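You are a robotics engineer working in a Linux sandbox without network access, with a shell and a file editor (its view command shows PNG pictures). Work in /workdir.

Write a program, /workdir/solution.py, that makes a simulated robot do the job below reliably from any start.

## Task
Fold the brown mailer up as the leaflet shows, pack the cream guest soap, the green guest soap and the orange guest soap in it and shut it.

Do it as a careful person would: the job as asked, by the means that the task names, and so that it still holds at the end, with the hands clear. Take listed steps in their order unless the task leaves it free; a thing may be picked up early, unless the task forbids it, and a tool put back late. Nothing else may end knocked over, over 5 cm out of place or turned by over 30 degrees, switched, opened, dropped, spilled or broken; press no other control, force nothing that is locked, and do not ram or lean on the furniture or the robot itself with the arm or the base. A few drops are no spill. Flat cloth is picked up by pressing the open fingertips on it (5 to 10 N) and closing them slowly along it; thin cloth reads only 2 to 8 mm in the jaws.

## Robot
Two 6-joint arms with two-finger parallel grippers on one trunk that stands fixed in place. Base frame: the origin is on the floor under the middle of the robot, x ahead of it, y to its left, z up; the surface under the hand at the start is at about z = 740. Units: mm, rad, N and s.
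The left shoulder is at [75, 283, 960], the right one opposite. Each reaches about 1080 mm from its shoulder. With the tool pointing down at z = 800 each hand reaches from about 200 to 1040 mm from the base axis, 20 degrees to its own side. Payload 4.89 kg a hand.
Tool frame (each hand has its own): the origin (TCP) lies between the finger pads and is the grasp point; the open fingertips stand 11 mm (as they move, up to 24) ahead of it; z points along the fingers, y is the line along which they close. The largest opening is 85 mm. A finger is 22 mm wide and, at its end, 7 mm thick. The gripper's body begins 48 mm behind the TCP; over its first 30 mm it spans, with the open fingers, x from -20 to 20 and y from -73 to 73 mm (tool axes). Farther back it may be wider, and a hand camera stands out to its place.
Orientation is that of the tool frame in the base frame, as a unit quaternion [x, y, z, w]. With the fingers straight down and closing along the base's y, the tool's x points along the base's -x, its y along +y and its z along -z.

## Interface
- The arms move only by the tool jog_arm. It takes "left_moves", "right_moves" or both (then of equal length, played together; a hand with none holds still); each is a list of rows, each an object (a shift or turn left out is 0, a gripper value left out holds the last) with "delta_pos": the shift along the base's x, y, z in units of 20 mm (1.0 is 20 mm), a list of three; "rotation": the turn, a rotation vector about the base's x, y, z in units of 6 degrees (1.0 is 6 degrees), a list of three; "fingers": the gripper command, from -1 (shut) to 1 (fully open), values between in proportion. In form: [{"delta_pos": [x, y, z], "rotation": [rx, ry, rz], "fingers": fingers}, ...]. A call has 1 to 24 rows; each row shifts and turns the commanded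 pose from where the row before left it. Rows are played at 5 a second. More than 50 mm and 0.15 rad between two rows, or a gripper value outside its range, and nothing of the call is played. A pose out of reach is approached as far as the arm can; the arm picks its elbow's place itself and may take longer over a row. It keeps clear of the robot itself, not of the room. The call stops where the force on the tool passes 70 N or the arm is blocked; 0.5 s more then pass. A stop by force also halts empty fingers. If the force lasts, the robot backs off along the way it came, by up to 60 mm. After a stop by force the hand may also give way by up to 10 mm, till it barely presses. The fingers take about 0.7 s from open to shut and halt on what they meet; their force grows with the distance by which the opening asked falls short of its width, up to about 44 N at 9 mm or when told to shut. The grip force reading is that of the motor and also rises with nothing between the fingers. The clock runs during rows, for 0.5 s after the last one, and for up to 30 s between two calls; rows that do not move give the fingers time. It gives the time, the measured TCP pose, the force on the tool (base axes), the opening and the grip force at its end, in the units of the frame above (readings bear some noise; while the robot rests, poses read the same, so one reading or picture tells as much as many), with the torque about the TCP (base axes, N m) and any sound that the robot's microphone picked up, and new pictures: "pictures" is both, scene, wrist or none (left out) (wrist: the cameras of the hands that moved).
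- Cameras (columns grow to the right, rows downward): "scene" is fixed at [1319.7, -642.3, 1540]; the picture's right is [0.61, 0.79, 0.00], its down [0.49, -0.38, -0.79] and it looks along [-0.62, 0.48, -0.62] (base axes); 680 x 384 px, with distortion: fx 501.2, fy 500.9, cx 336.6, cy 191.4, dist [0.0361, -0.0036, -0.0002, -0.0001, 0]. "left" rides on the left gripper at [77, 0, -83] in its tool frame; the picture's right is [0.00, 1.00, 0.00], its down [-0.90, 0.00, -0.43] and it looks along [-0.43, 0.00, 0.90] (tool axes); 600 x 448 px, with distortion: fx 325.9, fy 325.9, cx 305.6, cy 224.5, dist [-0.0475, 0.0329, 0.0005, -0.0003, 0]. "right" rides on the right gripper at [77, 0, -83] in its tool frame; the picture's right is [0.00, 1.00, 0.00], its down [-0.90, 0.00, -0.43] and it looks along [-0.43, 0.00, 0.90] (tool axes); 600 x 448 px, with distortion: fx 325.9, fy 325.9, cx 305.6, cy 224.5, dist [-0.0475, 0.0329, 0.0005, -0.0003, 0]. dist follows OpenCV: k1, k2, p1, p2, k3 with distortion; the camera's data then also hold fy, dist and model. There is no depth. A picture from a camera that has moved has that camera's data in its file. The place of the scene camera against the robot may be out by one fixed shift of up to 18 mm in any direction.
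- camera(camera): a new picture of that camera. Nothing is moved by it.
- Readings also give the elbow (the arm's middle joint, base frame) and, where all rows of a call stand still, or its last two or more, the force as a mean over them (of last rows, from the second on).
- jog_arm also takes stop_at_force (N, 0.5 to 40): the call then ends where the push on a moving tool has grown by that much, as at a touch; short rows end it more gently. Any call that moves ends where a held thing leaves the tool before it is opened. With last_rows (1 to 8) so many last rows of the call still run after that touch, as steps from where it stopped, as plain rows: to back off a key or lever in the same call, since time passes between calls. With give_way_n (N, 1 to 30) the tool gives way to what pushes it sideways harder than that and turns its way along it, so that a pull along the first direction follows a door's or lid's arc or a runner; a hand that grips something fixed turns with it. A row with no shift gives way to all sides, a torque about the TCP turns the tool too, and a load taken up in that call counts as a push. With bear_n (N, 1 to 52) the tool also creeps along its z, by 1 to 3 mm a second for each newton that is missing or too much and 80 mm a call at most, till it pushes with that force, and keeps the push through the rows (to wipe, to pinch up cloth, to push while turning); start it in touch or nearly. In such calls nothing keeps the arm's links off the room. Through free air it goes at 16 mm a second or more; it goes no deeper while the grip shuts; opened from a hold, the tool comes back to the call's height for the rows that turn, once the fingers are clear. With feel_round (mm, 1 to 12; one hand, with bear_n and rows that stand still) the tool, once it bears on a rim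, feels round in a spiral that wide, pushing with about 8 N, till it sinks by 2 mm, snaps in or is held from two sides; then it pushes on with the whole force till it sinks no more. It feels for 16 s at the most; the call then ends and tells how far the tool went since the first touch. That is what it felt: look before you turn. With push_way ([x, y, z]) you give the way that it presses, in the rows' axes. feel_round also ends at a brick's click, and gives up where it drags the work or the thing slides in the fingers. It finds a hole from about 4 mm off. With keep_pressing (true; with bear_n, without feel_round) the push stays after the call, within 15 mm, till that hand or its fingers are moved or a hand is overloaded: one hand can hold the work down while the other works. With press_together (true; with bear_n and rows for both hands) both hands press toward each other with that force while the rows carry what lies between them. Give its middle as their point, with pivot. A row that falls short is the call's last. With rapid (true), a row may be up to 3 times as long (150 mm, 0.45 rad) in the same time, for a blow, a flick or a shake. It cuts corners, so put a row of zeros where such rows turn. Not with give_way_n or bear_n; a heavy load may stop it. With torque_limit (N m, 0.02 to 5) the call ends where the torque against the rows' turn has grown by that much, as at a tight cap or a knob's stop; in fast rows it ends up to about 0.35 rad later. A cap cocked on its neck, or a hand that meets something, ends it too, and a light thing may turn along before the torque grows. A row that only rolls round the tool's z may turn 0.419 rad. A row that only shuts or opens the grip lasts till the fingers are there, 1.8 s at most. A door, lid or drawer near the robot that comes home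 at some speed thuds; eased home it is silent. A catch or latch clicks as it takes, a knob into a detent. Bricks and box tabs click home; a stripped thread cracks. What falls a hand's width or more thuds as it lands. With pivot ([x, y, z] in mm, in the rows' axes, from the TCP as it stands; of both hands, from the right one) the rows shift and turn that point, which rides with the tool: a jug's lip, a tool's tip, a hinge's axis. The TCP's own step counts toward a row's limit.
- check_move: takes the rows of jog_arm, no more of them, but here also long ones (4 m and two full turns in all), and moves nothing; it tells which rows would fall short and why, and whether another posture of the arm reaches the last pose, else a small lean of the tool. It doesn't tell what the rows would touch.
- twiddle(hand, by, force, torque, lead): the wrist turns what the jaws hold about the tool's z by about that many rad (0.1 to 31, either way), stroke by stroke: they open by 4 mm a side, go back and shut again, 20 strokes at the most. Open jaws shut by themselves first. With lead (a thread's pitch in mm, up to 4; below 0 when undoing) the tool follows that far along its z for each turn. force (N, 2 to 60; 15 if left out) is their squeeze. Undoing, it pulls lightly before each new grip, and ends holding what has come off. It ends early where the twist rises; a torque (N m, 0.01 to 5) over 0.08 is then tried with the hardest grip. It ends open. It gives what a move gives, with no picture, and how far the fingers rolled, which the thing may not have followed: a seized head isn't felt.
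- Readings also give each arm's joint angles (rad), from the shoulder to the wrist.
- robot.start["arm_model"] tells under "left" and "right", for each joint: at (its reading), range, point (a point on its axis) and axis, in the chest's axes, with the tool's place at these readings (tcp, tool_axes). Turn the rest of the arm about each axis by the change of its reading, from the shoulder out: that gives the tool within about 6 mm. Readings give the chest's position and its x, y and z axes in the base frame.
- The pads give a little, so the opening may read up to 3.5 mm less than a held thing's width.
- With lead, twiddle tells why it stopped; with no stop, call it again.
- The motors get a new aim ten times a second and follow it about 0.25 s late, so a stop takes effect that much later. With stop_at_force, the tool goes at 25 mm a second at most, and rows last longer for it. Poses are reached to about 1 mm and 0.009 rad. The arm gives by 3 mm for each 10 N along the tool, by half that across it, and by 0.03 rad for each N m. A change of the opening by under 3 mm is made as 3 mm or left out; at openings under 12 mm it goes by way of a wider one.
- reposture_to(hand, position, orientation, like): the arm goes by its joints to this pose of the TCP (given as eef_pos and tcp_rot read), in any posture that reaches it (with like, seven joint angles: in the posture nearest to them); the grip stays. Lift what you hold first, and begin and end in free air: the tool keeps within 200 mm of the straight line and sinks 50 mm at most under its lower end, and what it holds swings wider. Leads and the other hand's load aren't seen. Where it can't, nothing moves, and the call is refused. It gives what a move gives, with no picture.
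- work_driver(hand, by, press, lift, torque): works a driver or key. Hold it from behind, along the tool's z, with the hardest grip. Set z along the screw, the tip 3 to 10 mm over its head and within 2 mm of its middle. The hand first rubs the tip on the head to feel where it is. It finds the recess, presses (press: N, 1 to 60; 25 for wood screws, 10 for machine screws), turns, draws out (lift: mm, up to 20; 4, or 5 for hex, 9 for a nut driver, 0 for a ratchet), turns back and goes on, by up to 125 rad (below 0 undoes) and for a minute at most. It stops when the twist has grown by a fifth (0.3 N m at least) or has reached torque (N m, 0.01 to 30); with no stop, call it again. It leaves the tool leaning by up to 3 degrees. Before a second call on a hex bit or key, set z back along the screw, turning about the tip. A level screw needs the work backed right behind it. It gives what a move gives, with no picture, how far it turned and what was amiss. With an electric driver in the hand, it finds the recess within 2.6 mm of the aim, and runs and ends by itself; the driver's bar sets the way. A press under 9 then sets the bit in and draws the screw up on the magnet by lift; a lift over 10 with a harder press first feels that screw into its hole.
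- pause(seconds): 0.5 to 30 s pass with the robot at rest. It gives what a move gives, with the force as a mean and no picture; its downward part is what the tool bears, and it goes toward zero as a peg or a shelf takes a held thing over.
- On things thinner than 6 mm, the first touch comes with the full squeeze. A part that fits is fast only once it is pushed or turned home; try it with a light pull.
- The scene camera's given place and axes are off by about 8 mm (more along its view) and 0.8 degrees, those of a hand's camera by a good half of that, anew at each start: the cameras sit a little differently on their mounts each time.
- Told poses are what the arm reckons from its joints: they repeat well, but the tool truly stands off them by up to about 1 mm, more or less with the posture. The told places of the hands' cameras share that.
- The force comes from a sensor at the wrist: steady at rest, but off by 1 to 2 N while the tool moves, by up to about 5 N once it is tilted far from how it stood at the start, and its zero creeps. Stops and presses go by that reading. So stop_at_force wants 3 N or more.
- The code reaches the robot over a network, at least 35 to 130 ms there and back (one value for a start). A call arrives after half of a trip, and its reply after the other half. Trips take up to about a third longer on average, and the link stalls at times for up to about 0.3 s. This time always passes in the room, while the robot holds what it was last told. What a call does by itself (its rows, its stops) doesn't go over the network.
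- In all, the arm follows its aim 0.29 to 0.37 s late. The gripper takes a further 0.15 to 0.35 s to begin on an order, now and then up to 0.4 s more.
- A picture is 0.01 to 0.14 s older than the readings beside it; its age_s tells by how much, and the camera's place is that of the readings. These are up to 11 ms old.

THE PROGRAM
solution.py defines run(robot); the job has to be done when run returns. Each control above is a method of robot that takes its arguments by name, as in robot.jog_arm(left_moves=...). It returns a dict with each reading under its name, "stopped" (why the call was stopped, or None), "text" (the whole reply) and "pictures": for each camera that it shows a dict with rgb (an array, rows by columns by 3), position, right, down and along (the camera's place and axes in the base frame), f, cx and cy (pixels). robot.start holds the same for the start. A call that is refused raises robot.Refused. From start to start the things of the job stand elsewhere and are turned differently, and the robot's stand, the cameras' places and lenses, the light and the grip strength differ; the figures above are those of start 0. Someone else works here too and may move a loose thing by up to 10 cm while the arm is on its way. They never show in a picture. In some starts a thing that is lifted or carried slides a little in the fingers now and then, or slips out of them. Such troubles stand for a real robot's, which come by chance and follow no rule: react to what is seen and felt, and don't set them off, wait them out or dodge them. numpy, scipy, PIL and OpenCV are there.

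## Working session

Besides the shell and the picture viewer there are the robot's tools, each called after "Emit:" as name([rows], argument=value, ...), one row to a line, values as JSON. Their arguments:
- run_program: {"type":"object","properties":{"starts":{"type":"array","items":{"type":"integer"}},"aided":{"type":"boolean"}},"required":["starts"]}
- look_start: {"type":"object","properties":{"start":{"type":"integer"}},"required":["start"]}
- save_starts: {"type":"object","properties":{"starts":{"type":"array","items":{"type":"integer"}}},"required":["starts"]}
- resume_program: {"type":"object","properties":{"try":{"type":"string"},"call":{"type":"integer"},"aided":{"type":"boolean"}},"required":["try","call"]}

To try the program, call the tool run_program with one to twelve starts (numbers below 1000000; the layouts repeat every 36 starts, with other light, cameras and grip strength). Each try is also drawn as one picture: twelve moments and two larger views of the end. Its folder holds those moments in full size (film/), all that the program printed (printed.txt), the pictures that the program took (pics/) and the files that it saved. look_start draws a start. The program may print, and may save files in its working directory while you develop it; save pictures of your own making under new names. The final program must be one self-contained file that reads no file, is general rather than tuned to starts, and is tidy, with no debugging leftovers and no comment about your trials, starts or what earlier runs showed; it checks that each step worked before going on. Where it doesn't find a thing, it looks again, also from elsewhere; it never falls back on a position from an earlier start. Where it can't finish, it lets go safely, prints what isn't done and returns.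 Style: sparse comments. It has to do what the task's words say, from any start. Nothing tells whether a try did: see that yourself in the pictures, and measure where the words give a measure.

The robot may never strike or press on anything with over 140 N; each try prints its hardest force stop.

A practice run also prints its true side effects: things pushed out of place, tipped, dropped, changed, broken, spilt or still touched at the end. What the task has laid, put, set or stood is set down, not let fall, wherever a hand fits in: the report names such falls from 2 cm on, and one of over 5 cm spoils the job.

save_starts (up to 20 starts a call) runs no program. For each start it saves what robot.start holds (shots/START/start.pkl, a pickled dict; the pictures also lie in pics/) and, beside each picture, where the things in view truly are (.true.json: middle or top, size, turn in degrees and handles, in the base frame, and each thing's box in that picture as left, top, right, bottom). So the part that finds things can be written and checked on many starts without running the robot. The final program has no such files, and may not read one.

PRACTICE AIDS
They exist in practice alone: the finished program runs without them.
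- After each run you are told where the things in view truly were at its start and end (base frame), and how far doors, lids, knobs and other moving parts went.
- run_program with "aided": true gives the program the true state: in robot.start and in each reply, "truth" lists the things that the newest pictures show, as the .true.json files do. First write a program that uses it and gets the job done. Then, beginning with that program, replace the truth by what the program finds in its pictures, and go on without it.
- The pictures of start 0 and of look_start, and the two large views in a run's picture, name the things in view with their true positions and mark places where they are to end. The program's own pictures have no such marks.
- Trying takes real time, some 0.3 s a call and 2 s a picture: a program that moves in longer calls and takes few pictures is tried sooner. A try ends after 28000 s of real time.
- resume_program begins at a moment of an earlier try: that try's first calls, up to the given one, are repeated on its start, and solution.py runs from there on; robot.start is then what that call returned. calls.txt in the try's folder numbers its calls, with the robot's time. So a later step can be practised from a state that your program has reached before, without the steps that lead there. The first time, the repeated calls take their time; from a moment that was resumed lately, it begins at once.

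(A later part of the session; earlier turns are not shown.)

```bash
cd /workdir; wc -l dev/src/*.py; cat dev/build.sh; cat solution.py
```

```text
   39 dev/src/a_head.py
   72 dev/src/b_model.py
  126 dev/src/c_view.py
  123 dev/src/d_find.py
  203 dev/src/e_hands.py
   82 dev/src/f_paths.py
   90 dev/src/g_plan.py
  650 dev/src/h_job.py
 1385 total
#!/bin/bash
cd /workdir; python3 - <<'P'
import glob
parts=[open(f).read().strip('\n') for f in sorted(glob.glob('dev/src/*.py'))]
open('dev/built.py','w').write('\n\n\n'.join(parts)+'\n')
P
python3 -m pyflakes dev/built.py 2>/dev/null; python3 -m py_compile dev/built.py && wc -l dev/built.py; awk 'length>120{print FILENAME": "FNR": "length}' dev/built.py
exec(open('/workdir/dev/harness.py').read())
def run(robot): Dev(robot).flow()
```

```bash
cd /workdir; cat dev/src/a_head.py dev/src/b_model.py dev/src/c_view.py dev/src/d_find.py
```

```text
"""Fold the mailer, pack the three soaps and shut it.

Box frame: origin on the table under the middle of the mailer's floor, x toward its front wall, y to the left.
A waypoint is (x, y, z of the fingertips, yaw, lean toward x, lean toward y, opening) in mm and degrees;
at yaw 0 the jaws close along y and the camera rides on the -x side.
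Hand moves are written for the left side of the box and mirrored for the right.
"""
import re

import cv2
import numpy as np
from scipy import ndimage
from scipy.optimize import least_squares
from scipy.spatial import cKDTree
from scipy.spatial.transform import Rotation

LEFT, RIGHT = 1, -1
NAME = {LEFT: 'left', RIGHT: 'right'}
TABLE = 740.0


class Trouble(Exception):
    """The job cannot go on."""


def vec(*values):
    return np.array(values, float)


def cos_sin(degrees):
    return np.cos(np.radians(degrees)), np.sin(np.radians(degrees))


def placed(points, place):
    """Box-frame points in the base frame; place is (x, y, yaw)."""
    c, s = cos_sin(place[2])
    return np.asarray(points, float) @ vec([c, s, 0], [-s, c, 0], [0, 0, 1]) + [place[0], place[1], TABLE]


# ---------------------------------------------------------------- the mailer

CARD = 3.0


def make_panels():
    """name: (parent, point on the crease, folding axis, outline as it lies flat)"""
    def across(half):
        return half + [(x, -y) for x, y in half[::-1]]

    def along(half):
        return half + [(-x, y) for x, y in half[::-1]]

    ear = [(59.5, 95), (108, 95), (106, 120), (92, 146.5), (59.5, 146.5)]
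    wing = [(-113, 87), (-116, 95), (-122, 105), (-133, 116), (-146, 124), (-160, 131), (-198, 131), (-212, 87)]
    panels = {
        'floor': (None, None, None, across([(-56.5, 98), (56.5, 98)])),
        'front': ('floor', (56.5, 0), (0, -1, 0), across([(56.5, 95), (108, 95)])),
        'back': ('floor', (-56.5, 0), (0, 1, 0), across([(-109.5, 95), (-56.5, 95)])),
        'lid': ('back', (-109.5, 0), (0, 1, 0), across([(-218.5, 87), (-109.5, 87)])),
        'flap': ('lid', (-218.5, 0), (0, 1, 0), across([(-265, 64), (-260, 76), (-247, 82), (-218.5, 82)])),
    }
    sides = [
        ('front ear', 'front', 95, ear),
        ('back ear', 'back', 95, [(-x, y) for x, y in ear]),
        ('wing', 'lid', 87, wing),
        ('outer wall', 'floor', 98, along([(58, 98), (58, 151)])),
        ('wall top', 'outer wall', 151, along([(55, 151), (55, 158)])),
        ('inner wall', 'wall top', 158, along([(53.5, 158), (51.5, 209)])),
    ]
    for side, word in NAME.items():
        for name, parent, crease, outline in sides:
            panels[f'{word} {name}'] = (parent if parent in panels else f'{word} {parent}', (0, side * crease),
                                        (side, 0, 0), [(x, side * y) for x, y in outline])
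    return panels


PANELS = make_panels()


def panel_frames(angles):
    frames = {}
    for name, (parent, crease, axis, _) in PANELS.items():
        if parent is None:
            frames[name] = np.eye(3), np.zeros(3)
            continue
        turn = cv2.Rodrigues(np.radians(angles.get(name, 0.0)) * vec(*axis))[0]
        pivot = vec(*crease, CARD / 2)
        rotation, shift = frames[parent]
        frames[name] = rotation @ turn, rotation @ (pivot - turn @ pivot) + shift
    return frames


def on_panel(frame, flat, height):
    return np.column_stack([flat, np.full(len(flat), height)]) @ frame[0].T + frame[1]


def rim(outline, spacing):
    """Points along an outline, clear of its corners, and the direction at each."""
    corners = np.array(outline, float)
    points, directions = [], []
    for a, b in zip(corners, np.roll(corners, -1, 0)):
        length = np.linalg.norm(b - a)
        count = max(int(length / spacing), 1)
        points += [a + (b - a) * (i + 0.5) / count for i in range(count)]
        directions += [(b - a) / length] * count
    return np.array(points), np.array(directions)


RIMS = {name: rim(panel[3], 6) for name, panel in PANELS.items()}


# ---------------------------------------------------------------- pictures

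def sample(image, pixels, outside=0.0):
    rows, columns = pixels[..., 1], pixels[..., 0]
    return ndimage.map_coordinates(image, [rows, columns], order=1, cval=outside)


class View:
    """A picture; mount is the camera's offset (mm) and twist (degrees) from its told pose."""

    def __init__(self, picture, mount):
        self.data, self.mount = picture, mount
        self.position = vec(*picture['position'])
        self.axes = vec(picture['right'], picture['down'], picture['along'])
        self.rgb = cv2.GaussianBlur(np.asarray(picture['rgb'], np.float32), (0, 0), 0.7)
        light = self.rgb.sum(2)
        self.brown = (self.rgb[..., 0] - self.rgb[..., 2]) / (light + 20)
        self.grey = np.log(light / 3 + 20)
        bright = light > 0.16 * np.percentile(light, 90)
        self.table = np.percentile(self.brown[bright], 25)
        self.lit = (bright | (self.brown > self.table + 0.08)).astype(np.float32)
        self.detail = np.abs(self.grey - cv2.GaussianBlur(self.grey, (0, 0), 1.4))

    def project(self, points, mount=None):
        mount = self.mount if mount is None else mount
        twist = cv2.Rodrigues(np.radians(mount[3:]))[0]
        local = ((points - self.position) @ self.axes.T - mount[:3]) @ twist
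        x, y = (np.clip(local[..., i] / np.maximum(local[..., 2], 1.0), -1.6, 1.6) for i in (0, 1))
        k1, k2, p1, p2, k3 = self.data['dist']
        r = x * x + y * y
        gain = 1 + r * (k1 + r * (k2 + r * k3))
        u = x * gain + 2 * p1 * x * y + p2 * (r + 2 * x * x)
        v = y * gain + 2 * p2 * x * y + p1 * (r + 2 * y * y)
        return np.stack([self.data['f'] * u + self.data['cx'], self.data['fy'] * v + self.data['cy']], -1)

    def from_above(self, image, xs, ys, height=0.0, outside=0.0):
        x, y = np.meshgrid(xs, ys, indexing='ij')
        return sample(image, self.project(np.stack([x, y, np.full_like(x, TABLE + height)], -1)), outside)


def outline_matches(view, place, angles, reach):
    """Pairs points of the mailer's outline with card-to-table edges found within reach pixels of them."""
    frames = panel_frames(angles)
    cover = np.zeros(view.brown.shape, np.uint8)
    found = []
    for name, panel in PANELS.items():
        def seen(flat, height):
            return view.project(placed(on_panel(frames[name], flat, height), place))
        corners = np.vstack([seen(panel[3], 0), seen(panel[3], CARD)])
        cv2.fillConvexPoly(cover, cv2.convexHull((corners * 16).astype(np.int32)), 1, shift=4)
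        if name in ('floor', 'back'):
            continue
        flat, direction = RIMS[name]
        low, high = seen(flat, 0), seen(flat, CARD)
        normal = (seen(flat + direction, 0) - low) @ vec([0, 1], [-1, 0])
        normal /= np.linalg.norm(normal, axis=1, keepdims=True) + 1e-9
        normal *= np.sign(((low + high - 2 * corners.mean(0)) * normal).sum(1))[:, None]
        upper = ((high - low) * normal).sum(1) > 0
        found.append((name, np.column_stack([flat, upper * CARD]), np.where(upper[:, None], high, low), normal))
    cover = cover.astype(np.float32)
    steps = np.arange(-reach - 3, reach + 3.1, 0.5)
    matches = []
    for name, flat, pixels, normal in found:
        free = sum(sample(cover, pixels + d * normal, 1.0) for d in (2, 4, 6)) < 0.5
        line = pixels[:, None] + steps[:, None] * normal[:, None]
        drop = -ndimage.gaussian_filter1d(sample(view.brown, line), 2.0, axis=1, order=1) * 5
        drop *= ndimage.minimum_filter1d(sample(view.lit, line), 13, axis=1)
        best = drop[:, 6:-6].argmax(1) + 6
        good = free & (drop[np.arange(len(best)), best] > 0.03)
        rise = ndimage.gaussian_filter1d(sample(view.rgb[..., 2], line), 2.0, axis=1, order=1)
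        best = np.where(np.abs(np.arange(len(steps)) - best[:, None] - 1) <= 4, rise, 0)[:, 1:-1].argmax(1) + 1
        before, peak, after = (rise[np.arange(len(best)), best + i] for i in (-1, 0, 1))
        good &= (peak > 1) & (peak >= before) & (peak >= after)
        offset = steps[best] + 0.25 * (after - before) / (2 * peak - before - after + 1e-9)
        edge = pixels + offset[:, None] * normal
        if good.any():
            matches.append((name, flat[good], edge[good], normal[good]))
    return matches


def fit_mailer(views, place, angles, loose=(), calibrate=False, known=False):
    """Refines the mailer's place, the loose angles and, to calibrate, the camera mount shared by the views.

    Gives the place, the angles and the outline points (box frame) that lie on edges in the pictures.
    """
    start = vec(*place, *[angles.get(name, 0.0) for name in loose], *(views[0].mount if calibrate else ()))
    spread = vec(*vec(30, 30, 8) * (0.002 if known else 1), *[12] * len(loose), *[3, 3, 3, 0.4, 0.4, 0.4] * calibrate)

    def state(x):
        return x[:3], {**angles, **dict(zip(loose, x[3:]))}, x[-6:] if calibrate else None

    def misses(x):
        here, bent, mount = state(x)
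        frames = panel_frames(bent)
        points, errors = [np.zeros((0, 3))], [np.zeros(0)]
        for view, matches in zip(views, matched):
            if matches:
                points.append(np.vstack([flat @ frames[name][0].T + frames[name][1] for name, flat, _, _ in matches]))
                edges, normals = (np.vstack([match[i] for match in matches]) for i in (2, 3))
                errors.append(((view.project(placed(points[-1], here), mount) - edges) * normals).sum(1))
        return np.vstack(points), np.concatenate(errors)

    x, limits = start, (start - 7 * spread, start + 7 * spread)
    for reach in (16, 10, 5, 3):
        matched = [outline_matches(view, *state(x)[:2], reach) for view in views]
        x = least_squares(lambda x: np.concatenate([misses(x)[1], (x - start) / spread]), x, bounds=limits,
                          loss='cauchy', f_scale=reach / 4, x_scale=spread, ftol=1e-5).x
        if calibrate:
            views[0].mount[:] = x[-6:]
    points, errors = misses(x)
    return *state(x)[:2], points[np.abs(errors) < 1.5]


def edge_angle(view, place, angles, name):
    """The angle at which an upright panel's top edge lies on the dashes of the fluting; 0 if none show."""
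    crease, axis, outline = PANELS[name][1:]
    flat = rim(outline, 0.7)[0]
    flat = flat[np.abs((flat - crease) @ [axis[1], axis[0]]) > 8]
    ripples = {0: 0.075}
    for angle in range(-29, 110, 3):
        frame = panel_frames({**angles, name: angle})[name]
        heights = on_panel(frame, flat, 0)[:, 2]
        top = flat[heights > heights.max() - 14]
        lines = sample(view.grey, view.project(placed([on_panel(frame, top, h) for h in (0, CARD / 2, CARD)], place)))
        ripples[angle] = np.median(np.abs(lines - ndimage.gaussian_filter1d(lines, 4, axis=1)), 1).max()
    return max(ripples, key=ripples.get)
def search_mailer(view, centre, span, yaws, angles):
    """The place near centre where the mailer's shape best covers brown and is ringed by table."""
    card = np.clip((view.brown - view.table - 0.08) / 0.04, -1, 1) * view.lit
    frames = panel_frames(angles)
    inside = []
    for name, panel in PANELS.items():
        flat = rim(panel[3], 40)[0]
        inside.append(on_panel(frames[name], 0.8 * flat + 0.2 * flat.mean(0), CARD))
    inside = np.vstack(inside)
    grid = np.mgrid[-320:180:22, -264:265:22, 0:1].reshape(3, -1).T
    gap = cKDTree(inside[:, :2]).query(grid[:, :2])[0]
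    ring = grid[(gap > 32) & (gap < 50) & (np.linalg.norm(grid[:, :2], axis=1) > 60)]
    shifts = np.mgrid[-span:span + 1:12, -span:span + 1:12, 0:1].reshape(3, -1).T
    best = (-np.inf, None)
    for yaw in yaws:
        within, around = (sample(card, view.project(shifts[:, None] + placed(points, (*centre, yaw)))).mean(1)
                          for points in (inside, ring))
        score = within - around
        if score.max() > best[0]:
            best = score.max(), vec(*(shifts[score.argmax(), :2] + centre), yaw)
    return best


def survey_table(views, place):
    """The table's near edge, and points of what else stands on it."""
    cell = 3.0
    xs, ys = place[0] + np.arange(-560, 200, cell), place[1] + np.arange(-400, 620, cell)
    blank = np.zeros((len(xs), len(ys)), np.uint8)
    for panel in PANELS.values():
        corners = placed([(*corner, 0) for corner in panel[3]], place)[:, :2]
        cv2.fillConvexPoly(blank, ((corners - [xs[0], ys[0]])[:, ::-1] / cell).round().astype(np.int32), 1)
    apart = ndimage.distance_transform_edt(blank == 0) * cell
    sharp, steps = np.zeros(blank.shape, bool), np.zeros(len(xs))
    for view in views:
        hand, _ = ndimage.label(view.lit == 0)
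        hand = ndimage.binary_dilation(np.isin(hand, hand[-1][hand[-1] > 0]), iterations=12)
        sharp |= view.from_above(view.detail * ~hand, xs, ys) > 0.04
        lane = view.from_above(view.grey, xs, place[1] + np.arange(-120, 120, cell), outside=np.nan)
        rise = np.median(np.abs(np.roll(lane, 2, 0) - np.roll(lane, -2, 0)), 1)
        steps = np.fmax(steps, rise * (xs < place[0] - 290))
    if not (steps > 0.25).any():
        return None, None
    first = np.flatnonzero(steps > 0.25)[-1]
    edge = xs[max(first - 3, 0) + steps[max(first - 3, 0):first + 1].argmax()]
    sharp &= (apart > 9) & (xs > edge + 20)[:, None]
    groups, _ = ndimage.label(ndimage.binary_dilation(sharp, iterations=2))
    sharp &= np.bincount(groups[sharp & (apart > 25)], minlength=groups.max() + 1)[groups] > 60
    rows, columns = np.nonzero(sharp)
    return edge, np.column_stack([xs[rows], ys[columns]])


# Tints are (red over blue, green over both), with the table as white.
SOAPS = {'cream': (0.08, -0.02), 'green': (0.13, 0.29), 'orange': (0.75, -0.05)}
BAND_TINT, TRAY_TINT = (0.31, 0.01), (0.0, -0.04)


def match_soap(view, centre, span, colour_match):
    """The best score for a soap's banded top near centre, and its place with the yaw of its length.

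    colour_match(rgb) gives a function that scores every spot from masks of the ends, the band and the whole window.
    """
    cell, half = (2.0, 25) if span < 150 else (3.0, 17)
    xs, ys = (centre[i] + np.arange(-span - 52, span + 53, cell) for i in (0, 1))
    white = np.percentile(view.rgb[(view.lit > 0) & (view.brown < view.table + 0.03)], 75, axis=0)
    rgb = np.dstack([view.from_above(view.rgb[..., i] / white[i], xs, ys, 25) for i in range(3)]).astype(np.float32)
    colour_score = colour_match(rgb)
    down, across = np.gradient(np.log(cv2.GaussianBlur(rgb, (0, 0), 0.6) + 0.1), cell, axis=(0, 1))
    edges = ((down + 1j * across) ** 2).sum(2)
    edges /= np.abs(edges) + 0.02 ** 2
    x, y = np.mgrid[-half:half + 1, -half:half + 1] * cell
    best = (-np.inf, None)
    for yaw in range(-90, 90, int(2 * cell)):
        c, s = cos_sin(yaw)
        along, across = np.abs(c * x + s * y), np.abs(c * y - s * x)
        top, band = (np.clip(0.5 - d / cell, 0, 1) for d in (np.maximum(along - 35, across - 23), along - 17))
        ends, seams, sides = (np.clip(1 - np.abs(d) / cell, 0, 1) for d in (along - 35, along - 17, across - 23))
        lines = (ends + 1.5 * seams) * (across < 21) - sides * (along < 33)
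        score = 0.6 * colour_score(top * (1 - band), top * band, (along < 42) & (across < 30))
        score += 0.4 * cv2.filter2D((edges * (c - 1j * s) ** 2).real, -1, lines / np.abs(lines).sum())
        score = score[half:-half, half:-half]
        i, j = np.unravel_index(score.argmax(), score.shape)
        if score[i, j] > best[0]:
            best = score[i, j], vec(xs[i + half], ys[j + half], yaw)
    return best


def mean_over(image, mask):
    return cv2.filter2D(image, -1, mask / mask.sum())


def find_soap(view, colour, centre, span):
    """A soap on the tray or the table."""
    def colour_match(rgb):
        tints = (rgb @ vec([1, -0.5], [0, 1], [-1, -0.5])).astype(np.float32)
        apart = {name: np.linalg.norm(tints - tint, axis=2) for name, tint in {**SOAPS, 'band': BAND_TINT}.items()}
        foreign = [apart[name] < apart['band'] - 0.06 for name in ('green', 'orange') if name != colour]
        unfit = ((rgb.max(2) < 0.2) | np.any(foreign, 0)).astype(np.float32)

        def score(ends, band, window):
            pattern = ends[..., None] * (vec(*SOAPS[colour]) - TRAY_TINT) + band[..., None] * (vec(*BAND_TINT) - TRAY_TINT)
            pattern -= pattern[window].mean(0)
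            energy = (pattern[window] ** 2).sum(1).mean()
            spread = (mean_over(tints ** 2, window) - mean_over(tints, window) ** 2).sum(2)
            match = sum(cv2.filter2D(tints[..., i], -1, pattern[..., i] * window / window.sum()) for i in (0, 1))
            gain = np.clip(match / energy, 0.3, 1.25)
            return (2 * gain * match - gain ** 2 * energy) / (spread + 0.05 * energy) - 2 * mean_over(unfit, ends + band)
        return score
    return match_soap(view, centre, span, colour_match)


def find_packed(view, colour, place):
    """A soap in the shade of the box, told by how its colour differs from the card's."""
    def colour_match(rgb):
        x, y = np.indices(rgb.shape[:2]) * 2.0 - len(rgb) + 1
        c, s = cos_sin(place[2])
        inside = (np.abs(c * x + s * y) < 54) & (np.abs(c * y - s * x) < 90)
        red, green, blue = np.log(cv2.GaussianBlur(rgb, (0, 0), 0.8) + 0.04).transpose(2, 0, 1)
        greener, bluer, brighter = (d - np.percentile(d[inside], 50) for d in (green - red, blue - red, red))
        own = {'cream': (bluer > 0.25) & (greener < 0.36) & (brighter > 0.35), 'green': greener > 0.36,
               'orange': (greener < -0.2) & (brighter > 0)}[colour]
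        own = (own & inside).astype(np.float32)
        return lambda ends, band, window: 1.5 * (mean_over(own, ends) - mean_over(own, window - ends)) - 0.5
    return match_soap(view, place[:2], 70, colour_match)
```

```bash
cd /workdir; cat dev/src/e_hands.py dev/src/f_paths.py dev/src/g_plan.py
```

```text
# ---------------------------------------------------------------- the hands

DOWN = Rotation.from_quat([0, 1, 0, 0])


def attitude(yaw, lean_x, lean_y):
    return Rotation.from_rotvec([-lean_y, lean_x, 0], degrees=True) * Rotation.from_euler('z', yaw, degrees=True) * DOWN


def tip_length(opening):
    return np.sqrt(57.5 ** 2 - (opening / 2 - 5.7) ** 2) - 33.2


def tool_pose(way):
    rotation = attitude(*way[3:6])
    return way[:3] - tip_length(way[6]) * rotation.apply([0, 0, 1]), rotation


def turned(way, degrees):
    c, s = cos_sin(degrees)
    x, y, z, yaw, lean_x, lean_y, opening = way
    return vec(c * x - s * y, s * x + c * y, z, yaw + degrees, c * lean_x - s * lean_y, s * lean_x + c * lean_y, opening)


def in_base(way, place):
    return shifted(turned(way, place[2]), place[0], place[1], TABLE)


def in_box(way, place):
    return turned(shifted(way, -place[0], -place[1], -TABLE), -place[2])


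def shifted(way, x=0.0, y=0.0, z=0.0):
    return vec(*way) + [x, y, z, 0, 0, 0, 0]


def raised(way, z):
    return vec(*way[:2], z, *way[3:])


def opened(way, opening):
    return vec(*way[:6], opening)


def backed(way, distance):
    return shifted(way, *-distance * attitude(*way[3:6]).apply([0, 0, 1]))


def mirrored(way, side):
    return vec(*way) * [1, side, 1, side, 1, side, 1]


def arm_joints(side, way):
    """Heading of the arm's plane, how far the arm is stretched, and balls (x, y, z, radius) along its outer part."""
    tcp, rotation = tool_pose(way)
    along = rotation.apply([0, 0, 1])
    base, wrist = vec(60, 420 * side, 960), tcp - 242 * along
    dx, dy = (wrist - base)[:2]
    heading = np.arctan2(dy, dx) + side * np.arcsin(134 / max(np.hypot(dx, dy), 140))
    ahead, aside = vec(np.cos(heading), np.sin(heading), 0), vec(-np.sin(heading), np.cos(heading), 0)
    link = np.cross(along, aside)
    knee = wrist - 100 * link / np.linalg.norm(link)
    end = knee + side * 127 * aside
    stretch = np.hypot((end - base) @ ahead, end[2] - base[2])
    lift = (np.arctan2(end[2] - base[2], (end - base) @ ahead)
            + np.arccos(min((425 ** 2 + stretch ** 2 - 392 ** 2) / (850 * stretch), 1)))
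    elbow = base + 425 * (np.cos(lift) * ahead + vec(0, 0, np.sin(lift)))
    links = [(tcp - 60 * along, wrist), (wrist, knee), (knee, end + side * 20 * aside), (end, elbow)]
    return np.degrees(heading), stretch, np.vstack([np.linspace(a, b, 12) for a, b in links])


class Blocked(Trouble):
    """A hand ran into something."""


class Hands:
    """Plays waypoints. A hand keeps its aim between moves, so an aim inside the work keeps pressing."""

    def __init__(self, robot):
        self.robot, self.reply = robot, robot.start
        self.place = vec(0, 0, 0)
        self.mounts = {side: np.zeros(6) for side in NAME}
        self.aim = {side: vec(0, 0, 0, 0, 0, 0, min(self.width(side), 85)) for side in NAME}
        self.aim = {side: self.measured(side) for side in NAME}
        self.clicks, self.blocked, self.unsure = 0, RIGHT, set()

    def width(self, side):
        return self.reply[NAME[side] + '_grip_width']

    def force(self, side):
        return turned(vec(*self.reply[NAME[side] + '_force'], 0, 0, 0, 0), -self.place[2])[:3]

    def measured(self, side):
        rotation = Rotation.from_quat(self.reply[NAME[side] + '_tcp_rot'])
        along = rotation.apply([0, 0, 1])
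        lean = -along[:2] / max(np.hypot(*along[:2]), 1e-9) * np.degrees(np.arccos(np.clip(-along[2], -1, 1)))
        yaw = -(attitude(0, *lean).inv() * rotation).as_rotvec(degrees=True)[2]
        aim = self.aim[side]
        tips = vec(*self.reply[NAME[side] + '_eef_pos']) + tip_length(aim[6]) * along
        return vec(*tips, aim[3] + (yaw - aim[3] + 180) % 360 - 180, *lean, aim[6])

    def here(self, side):
        return in_box(self.aim[side], self.place)

    def move(self, side, ways, **options):
        """Moves one hand along waypoints that are written for the left side."""
        return self.go(**{NAME[side]: [mirrored(way, side) for way in ways]}, **options)

    def go(self, left=None, right=None, step=40.0, settle=0, carrying=False, jolts=0, **options):
        """Gives False if a carried thing was lost on the way. A few jolts to the idle hand are ridden out."""
        paths = {side: [self.aim[side]] + [in_base(way, self.place) for way in ways]
                 for side, ways in ((LEFT, left), (RIGHT, right)) if ways}
        todo = {side: [] for side in paths}
        for i in range(1, max(map(len, paths.values()))):
            legs = {side: (path[min(i, len(path)) - 1], path[min(i, len(path) - 1)]) for side, path in paths.items()}
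            count = max(max(np.linalg.norm(tool_pose(b)[0] - tool_pose(a)[0]) / step,
                            (abs(b[3] - a[3]) + np.linalg.norm(b[4:6] - a[4:6])) / 8, 1) for a, b in legs.values())
            for side, (a, b) in legs.items():
                todo[side] += list(np.linspace(a, b, int(np.ceil(count - 1e-6)) + 1)[1:])
        todo = {side: ways + ways[-1:] * settle for side, ways in todo.items()}
        return self.play(todo, options, dict(step=step, carrying=carrying, jolts=jolts))

    def play(self, todo, options, manner):
        while any(todo.values()):
            rows = {NAME[side] + '_moves': [self.row(a, b) for a, b in zip([self.aim[side]] + ways, ways[:24])]
                    for side, ways in todo.items()}
            self.reply = self.robot.jog_arm(**rows, **options)
            self.clicks += sum(line.count('click') for line in self.reply['text'].splitlines() if 'heard' in line)
            stop = self.reply['stopped'] or ''
            short = {side: text for side in todo for key, text in self.reply.items()
                     if f'{NAME[side]} hand out of reach' in key}
            report = stop + ''.join(short.values())
            done = int(re.search(r'row (\d+)|$', report).group(1) or 24)
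            idle = {side: [self.aim[side]] for side in NAME if side not in todo}
            self.aim.update({side: ways[:done][-1] for side, ways in todo.items()})
            todo = {side: ways[done:] or [self.aim[side]] * bool(stop) for side, ways in todo.items()}
            if not report:
                continue
            # A stop sets both aims back to where the hands are, falling short only that hand's.
            self.aim.update({side: self.measured(side) for side in (NAME if stop else short)})
            self.unsure.update(NAME if stop else short)
            if not stop and any(todo.values()) and manner['jolts'] < 6:
                return self.resume(todo, **{**manner, 'jolts': manner['jolts'] + 0.3}, **options)
            lost, jolted = 'left the tool' in stop, any(f'({NAME[side]} hand)' in stop for side in idle)
            if stop and manner['jolts'] < 7:
                self.resume({side: ways for side, ways in idle.items() if self.pressing(side, ways[0])},
                            step=6, settle=1, jolts=max(manner['jolts'] + 1, 4))
            if lost and manner['carrying']:
                return False
            if (lost or jolted) and manner['jolts'] < 6:
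                return self.resume(todo, **{**manner, 'jolts': manner['jolts'] + 1}, **options)
            if any(todo.values()) or float(re.search(r'short by ([\d.]+)|$', report).group(1) or 0) > 20:
                self.blocked = min(todo)
                raise Blocked(report)
        return True

    def pressing(self, side, aim):
        return np.linalg.norm((aim - self.aim[side])[:3]) > 3

    def resume(self, ways, **options):
        ways = {NAME[side]: [in_box(way, self.place) for way in ways[side]] for side in ways}
        return self.go(**ways, **options) if ways else True

    @staticmethod
    def row(a, b):
        (start, was), (end, now) = tool_pose(a), tool_pose(b)
        return dict(delta_pos=((end - start) / 20).tolist(),
                    rotation=((now * was.inv()).as_rotvec(degrees=True) / 6).tolist(),
                    fingers=float(np.clip((b[6] - 43.1) / 42.3, -1, 1)))

    def wait(self, seconds):
        self.reply = self.robot.pause(seconds=seconds)

    def view(self, side):
        return View(self.robot.camera(camera=NAME[side])['pictures'][NAME[side]], self.mounts[side])

    def travel(self, side, way, height=240.0):
        """Up, across and down to a waypoint in free air, where an aim that was taken at a stop is checked."""
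        here = self.here(side)
        height = max(height, here[2], way[2])
        self.go(**{NAME[side]: [raised(here, height), raised(way, height), way]})
        if side in self.unsure:
            self.unsure.remove(side)
            self.wait(1.5)
            if np.abs(self.measured(side) - self.aim[side]).max() > 1.2:
                self.aim[side] = self.measured(side)
                self.go(**{NAME[side]: [way]})

    def park(self, side):
        y, z = (560, 240) if side == LEFT else (self.place[1] - 320, 330)
        self.travel(side, in_box(vec(480, y, TABLE + z, -60 * side, 0, 0, 60), self.place))

    def hold(self, side, way, force, push=(0, 0)):
        """Pins the mailer to the table from just above the waypoint, ready for a push along the table."""
        self.go(**{NAME[side]: [shifted(way, z=14)]})
        rest = self.force(side)
        self.go(**{NAME[side]: [shifted(way, z=-5)]}, step=10, settle=1)
        missing = vec(-push[0], -push[1], force) - (self.force(side) - rest)
        self.go(**{NAME[side]: [shifted(self.here(side), *-missing / [3.5, 3.5, 2.2])]}, settle=1)
        if (self.force(side) - rest)[2] < force / 2:
            raise Blocked('nothing to hold the mailer by')


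# ---------------------------------------------------------------- paths

ABOVE = vec(50, 0, 255, 0, 16, 0, 85)
BEHIND = vec(-73, 0, 306, 0, 0, 0, 85)
# Views from three sides tell how a hand's camera truly sits.
ROUND = [(-170, 0, 290, 0, 0, 0, 85), (-95, 40, 290, -90, 0, 0, 85), (-95, -40, 290, 90, 0, 0, 85)]

ON_LID = vec(-145, 62, 0, -45, 0, 30, 0)
BEHIND_FRONT = vec(-22, 67, 0, -90, -10, 25, 0)
BEFORE_BACK = vec(0, 75, 0, -90, 25, 20, 0)
ON_SIDE = vec(0, 178, 0, -90, 0, 20, 76)
ON_FLOOR = vec(5, 35, 0, -90, 7, 6, 0)
ON_WALL = vec(8, 102, 55, -90, 0, 20, 46)
UPRIGHT_ON_WALL = vec(14, 95, 57, -90, 0, 0, 30)

SLOTS = [vec(-2, -52, 16, -180, 8, 12, 46), vec(-2, 52, 16, -180, 8, -12, 46), vec(-2, 0, 24, -180, 8, 0, 46)]

# Creases spring back by two fifths, so whatever has to stand square is folded to about 150 degrees.
EARS = {
    'back ear': [(-88, 136, 16, -110, 0, 32, 0), (-60, 138, 16, -110, 0, 32, 0), (-40, 135, 16, -120, 5, 30, 0),
                 (-24, 122, 15, -135, 12, 25, 0), (-19, 102, 14, -145, 15, 20, 0), (-19, 82, 12, -150, 18, 12, 0),
                 (-23, 68, 11, -150, 20, 8, 0), (-27, 62, 11, -150, 20, 5, 0)],
    'front ear': [(88, 134, 18, -150, 0, 0, 0), (60, 136, 16, -150, 0, 0, 0), (40, 135, 14, -150, 0, 5, 0),
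                  (22, 124, 12, -150, 0, 10, 0), (16, 106, 12, -150, 0, 10, 0), (15, 86, 10, -150, 5, 5, 0),
                  (16, 70, 9, -150, 5, 0, 0), (19, 65, 9, -150, 5, 0, 0)],
}
WING = [(-80, 111, 92, -130, 0, 32, 0), (-57, 120, 92, -135, 0, 32, 0), (-40, 116, 92, -145, 8, 30, 0),
        (-28, 105, 92, -150, 15, 25, 0), (-22, 89, 92, -150, 20, 20, 0), (-25, 75, 92, -150, 24, 16, 0),
        (-33, 63, 92, -150, 26, 14, 0)]
# (lid, flap, mm along the flap, lean) while the lid is brought down
TUCK = [(18, 86, 37, 4), (32, 90, 37, 0), (45, 97, 37, 0), (56, 107, 37, 6), (63, 115, 36, 10), (67, 116, 34, 11),
        (73, 112, 27, 10), (78, 106, 19, 6)]


def fingertip(distance, z, direction, aside, yaw, lean=0.0):
    """Shut fingers whose inner tip edge lies at a distance from the origin, leaning outward."""
    c, s = cos_sin(lean)
    way = turned(vec(distance + 11 * c, aside, z - 11 * s, 0, lean, 0, 0), direction)
    way[3] = yaw
    return way


def on_long_wall(angle, direction, y, lean=0.0):
    c, s = cos_sin(angle)
    return fingertip(56.5 + 44 * c + 1.5 * s, 1.5 + 44 * s - 1.5 * c, direction, y * cos_sin(direction)[0], 0, lean)


def pinching_flap(back, flap, y, radius=162.0):
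    """The grip on the flap while back wall and lid stand in line at an angle."""
    c, s = cos_sin(back)
    flap_c, flap_s = cos_sin(back + flap)
    return vec(-56.5 - radius * c - 18.5 * flap_c, y, 1.5 + radius * s + 18.5 * flap_s, 90, back + flap - 90, 0, 0)


def jaws(inner, outer, z, lean=0):
    """Fingers on either side of a side wall."""
    return vec(0, (inner + outer) / 2, z, -180, 0, lean, (outer - inner) / cos_sin(lean)[0])


def within_reach(way, leaning=False):
    """A base-frame waypoint of the left hand, moved or leaned toward the shoulder as far as need be."""
    inward = vec(60, 420) - way[:2]
    inward /= np.linalg.norm(inward)
    while arm_joints(LEFT, way)[1] > 803:
        way = way + (vec(0, 0, 0, 0, *inward, 0) if leaning else vec(*5 * inward, 0, 0, 0, 0, 0))
    return way


def soap_grip(soap, yaw, endwise):
    """As near to the yaw as may be, leaning toward the camera as the hand will have to in the box."""
    turn, z, opening = (90, 15, 85) if endwise else (0, 11, 64)
    yaw += (soap[2] + turn - yaw + 90) % 180 - 90
    return within_reach(vec(*soap[:2], TABLE + z, yaw, *-8 * vec(*cos_sin(yaw)), opening), leaning=True)


def tucking(lid, flap, along, lean=0.0, yaw=0.0, opening=0.0, ahead=0.0):
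    """The hand with its point so far ahead of the flap's face, along mm from the flap's crease."""
    c, s = cos_sin(90 - lid)
    flap_c, flap_s = cos_sin(90 - lid - flap)
    x, z = -55.6 + 109 * c + along * flap_c - 1.5 * flap_s, 54.5 + 109 * s + along * flap_s + 1.5 * flap_c
    ahead -= opening / 2
    return vec(x + ahead * cos_sin(lean)[0], 0, z - ahead * cos_sin(lean)[1], yaw, lean, 0, opening)
# ---------------------------------------------------------------- where to work

# Footprints as (rear, front, half width)
FLAT_SHAPE = [(-58, 58, 211), (-220, 108, 147)]
WALLED_SHAPE = [(-58, 58, 211), (-70, 70, 147)]
BOX_SHAPE = [(-62, 62, 100)]


def flat_poses():
    ways = [pinching_flap(20, 40, -15), pinching_flap(114, 10, -15), fingertip(118, 0, 0, -24, 0), ABOVE]
    return [(RIGHT, way) for way in ways] + [(LEFT, way) for way in (BEFORE_BACK, ON_SIDE, *ROUND[:2])]


def side_poses(side):
    ways = [*EARS['back ear'][:6], *EARS['front ear'][:5], jaws(185, 185, 20), jaws(80, 80, 20),
            fingertip(218, 0, 90, 0, -90), ON_WALL]
    return [(side, way) for way in ways] + [(-side, ON_FLOOR), (RIGHT, raised(ABOVE, 330))]


def last_poses():
    ways = [shifted(WING[0], y=50, z=20), WING[0], WING[2], shifted(WING[3], y=30)]
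    return ([(side, way) for side in NAME for way in ways] + [(LEFT, way) for way in (ON_WALL, *SLOTS)]
            + [(RIGHT, UPRIGHT_ON_WALL), (RIGHT, raised(ABOVE, 330))])


class Room:
    """The table's near edge, the leaflet on the right and the low things around the blank."""

    def __init__(self, edge, things, place):
        self.edge, self.things, self.start = edge, things, place
        right = things[(things[:, 1] < place[1] - 100) & (things[:, 0] < place[0] + 60)]
        self.leaflet = right[(right @ [0.4, 1]).argmax()] if len(right) > 100 else vec(0, -1000)
        left = things[things[:, 1] > place[1] + 100]
        self.tray = np.median(left, 0) if len(left) > 100 else place[:2] + [-50, 350]
        # The leaflet is a tent, 265 mm high and 190 mm deep.
        self.tent = cKDTree(np.vstack([np.linspace((foot, 0), (-124, 265), 40) for foot in (0, -190)])
                            + [self.leaflet[0], TABLE])

    def lane(self, x, y, shape, margin=25):
        """The range of y near y in which the mailer fits at x; a single value where it is tight."""
        low, high = -np.inf, np.inf
        for rear, front, half in shape:
            beside = self.things[(self.things[:, 0] > x + rear - margin) & (self.things[:, 0] < x + front + margin), 1]
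            low = max(low, beside[beside < y].max(initial=-np.inf) + half + margin)
            high = min(high, beside[beside > y].min(initial=np.inf) - half - margin)
        return (low, high) if low < high else ((low + high) / 2,) * 2

    def route(self, start, goal, shape):
        """Places on the way to the goal: along the gap between the things, and across where it is widest."""
        if goal[0] > start[0]:
            return self.route(goal, start, shape)[::-1]
        places, y = [], start[1]
        for x in np.linspace(start[0], goal[0], int((start[0] - goal[0]) / 12) + 2):
            y = np.clip(min(y + 4, max(goal[1], y)), *self.lane(x, y, shape))
            places.append(vec(x, y, 0))
        last = np.clip(goal[1], *self.lane(x, y, shape))
        return places + [vec(x, step, 0) for step in np.linspace(y, last, int(abs(last - y) / 20) + 2)[1:]]

    def flat_place(self, start):
        """Within easy reach of both arms, with as much room at the sides as there is."""
        def merit(goal):
            place = self.route(start, goal, FLAT_SHAPE)[-1]
            aside = abs(place[1] - start[1] - 30) + abs(place[0] - 620) / 2
            return min(self.margin(place, flat_poses(), FLAT_SHAPE), 20) - 0.05 * aside

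        xs = np.arange(start[0] - 20, min(self.edge + 140, start[0] - 21), -15)
        return max(((x, start[1] + y) for x in xs for y in (30, 60, 90)), key=merit)

    def margin(self, place, poses, shape):
        """The least room in mm that the arms have to their limits and the leaflet, and the mailer to other things."""
        x, y = (self.things - place[:2]).T
        margins = [np.hypot(np.maximum(0, np.maximum(rear - x, x - front)), np.maximum(0, np.abs(y) - half))
                   .min(initial=99) - 12 for rear, front, half in shape]
        for side, way in poses:
            way = in_base(mirrored(way, side), place)
            heading, stretch, balls = arm_joints(side, way)
            margins += [stretch - 152, 810 - stretch, 5 * (175 - abs(way[3] - heading))]
            if side == RIGHT:
                beside = np.maximum(balls[:, 1] - self.leaflet[1], 0)
                margins.append(np.hypot(self.tent.query(balls[:, [0, 2]])[0], beside).min() - 44)
        return min(margins)

    def best_place(self, now, poses, shape):
        """A place near the table's edge that suits the poses; the present one if it will do."""
        def merit(place):
            return min(self.margin(place, poses, shape), 30) - 0.02 * np.linalg.norm(place[:2] - now[:2])

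        best = max((vec(self.edge + x, y, 0) for x in (58, 90, 120, 160) for y in range(-100, 300, 12)), key=merit)
        return now if abs(now[2]) < 4 and merit(now) > merit(best) - 8 else best
```

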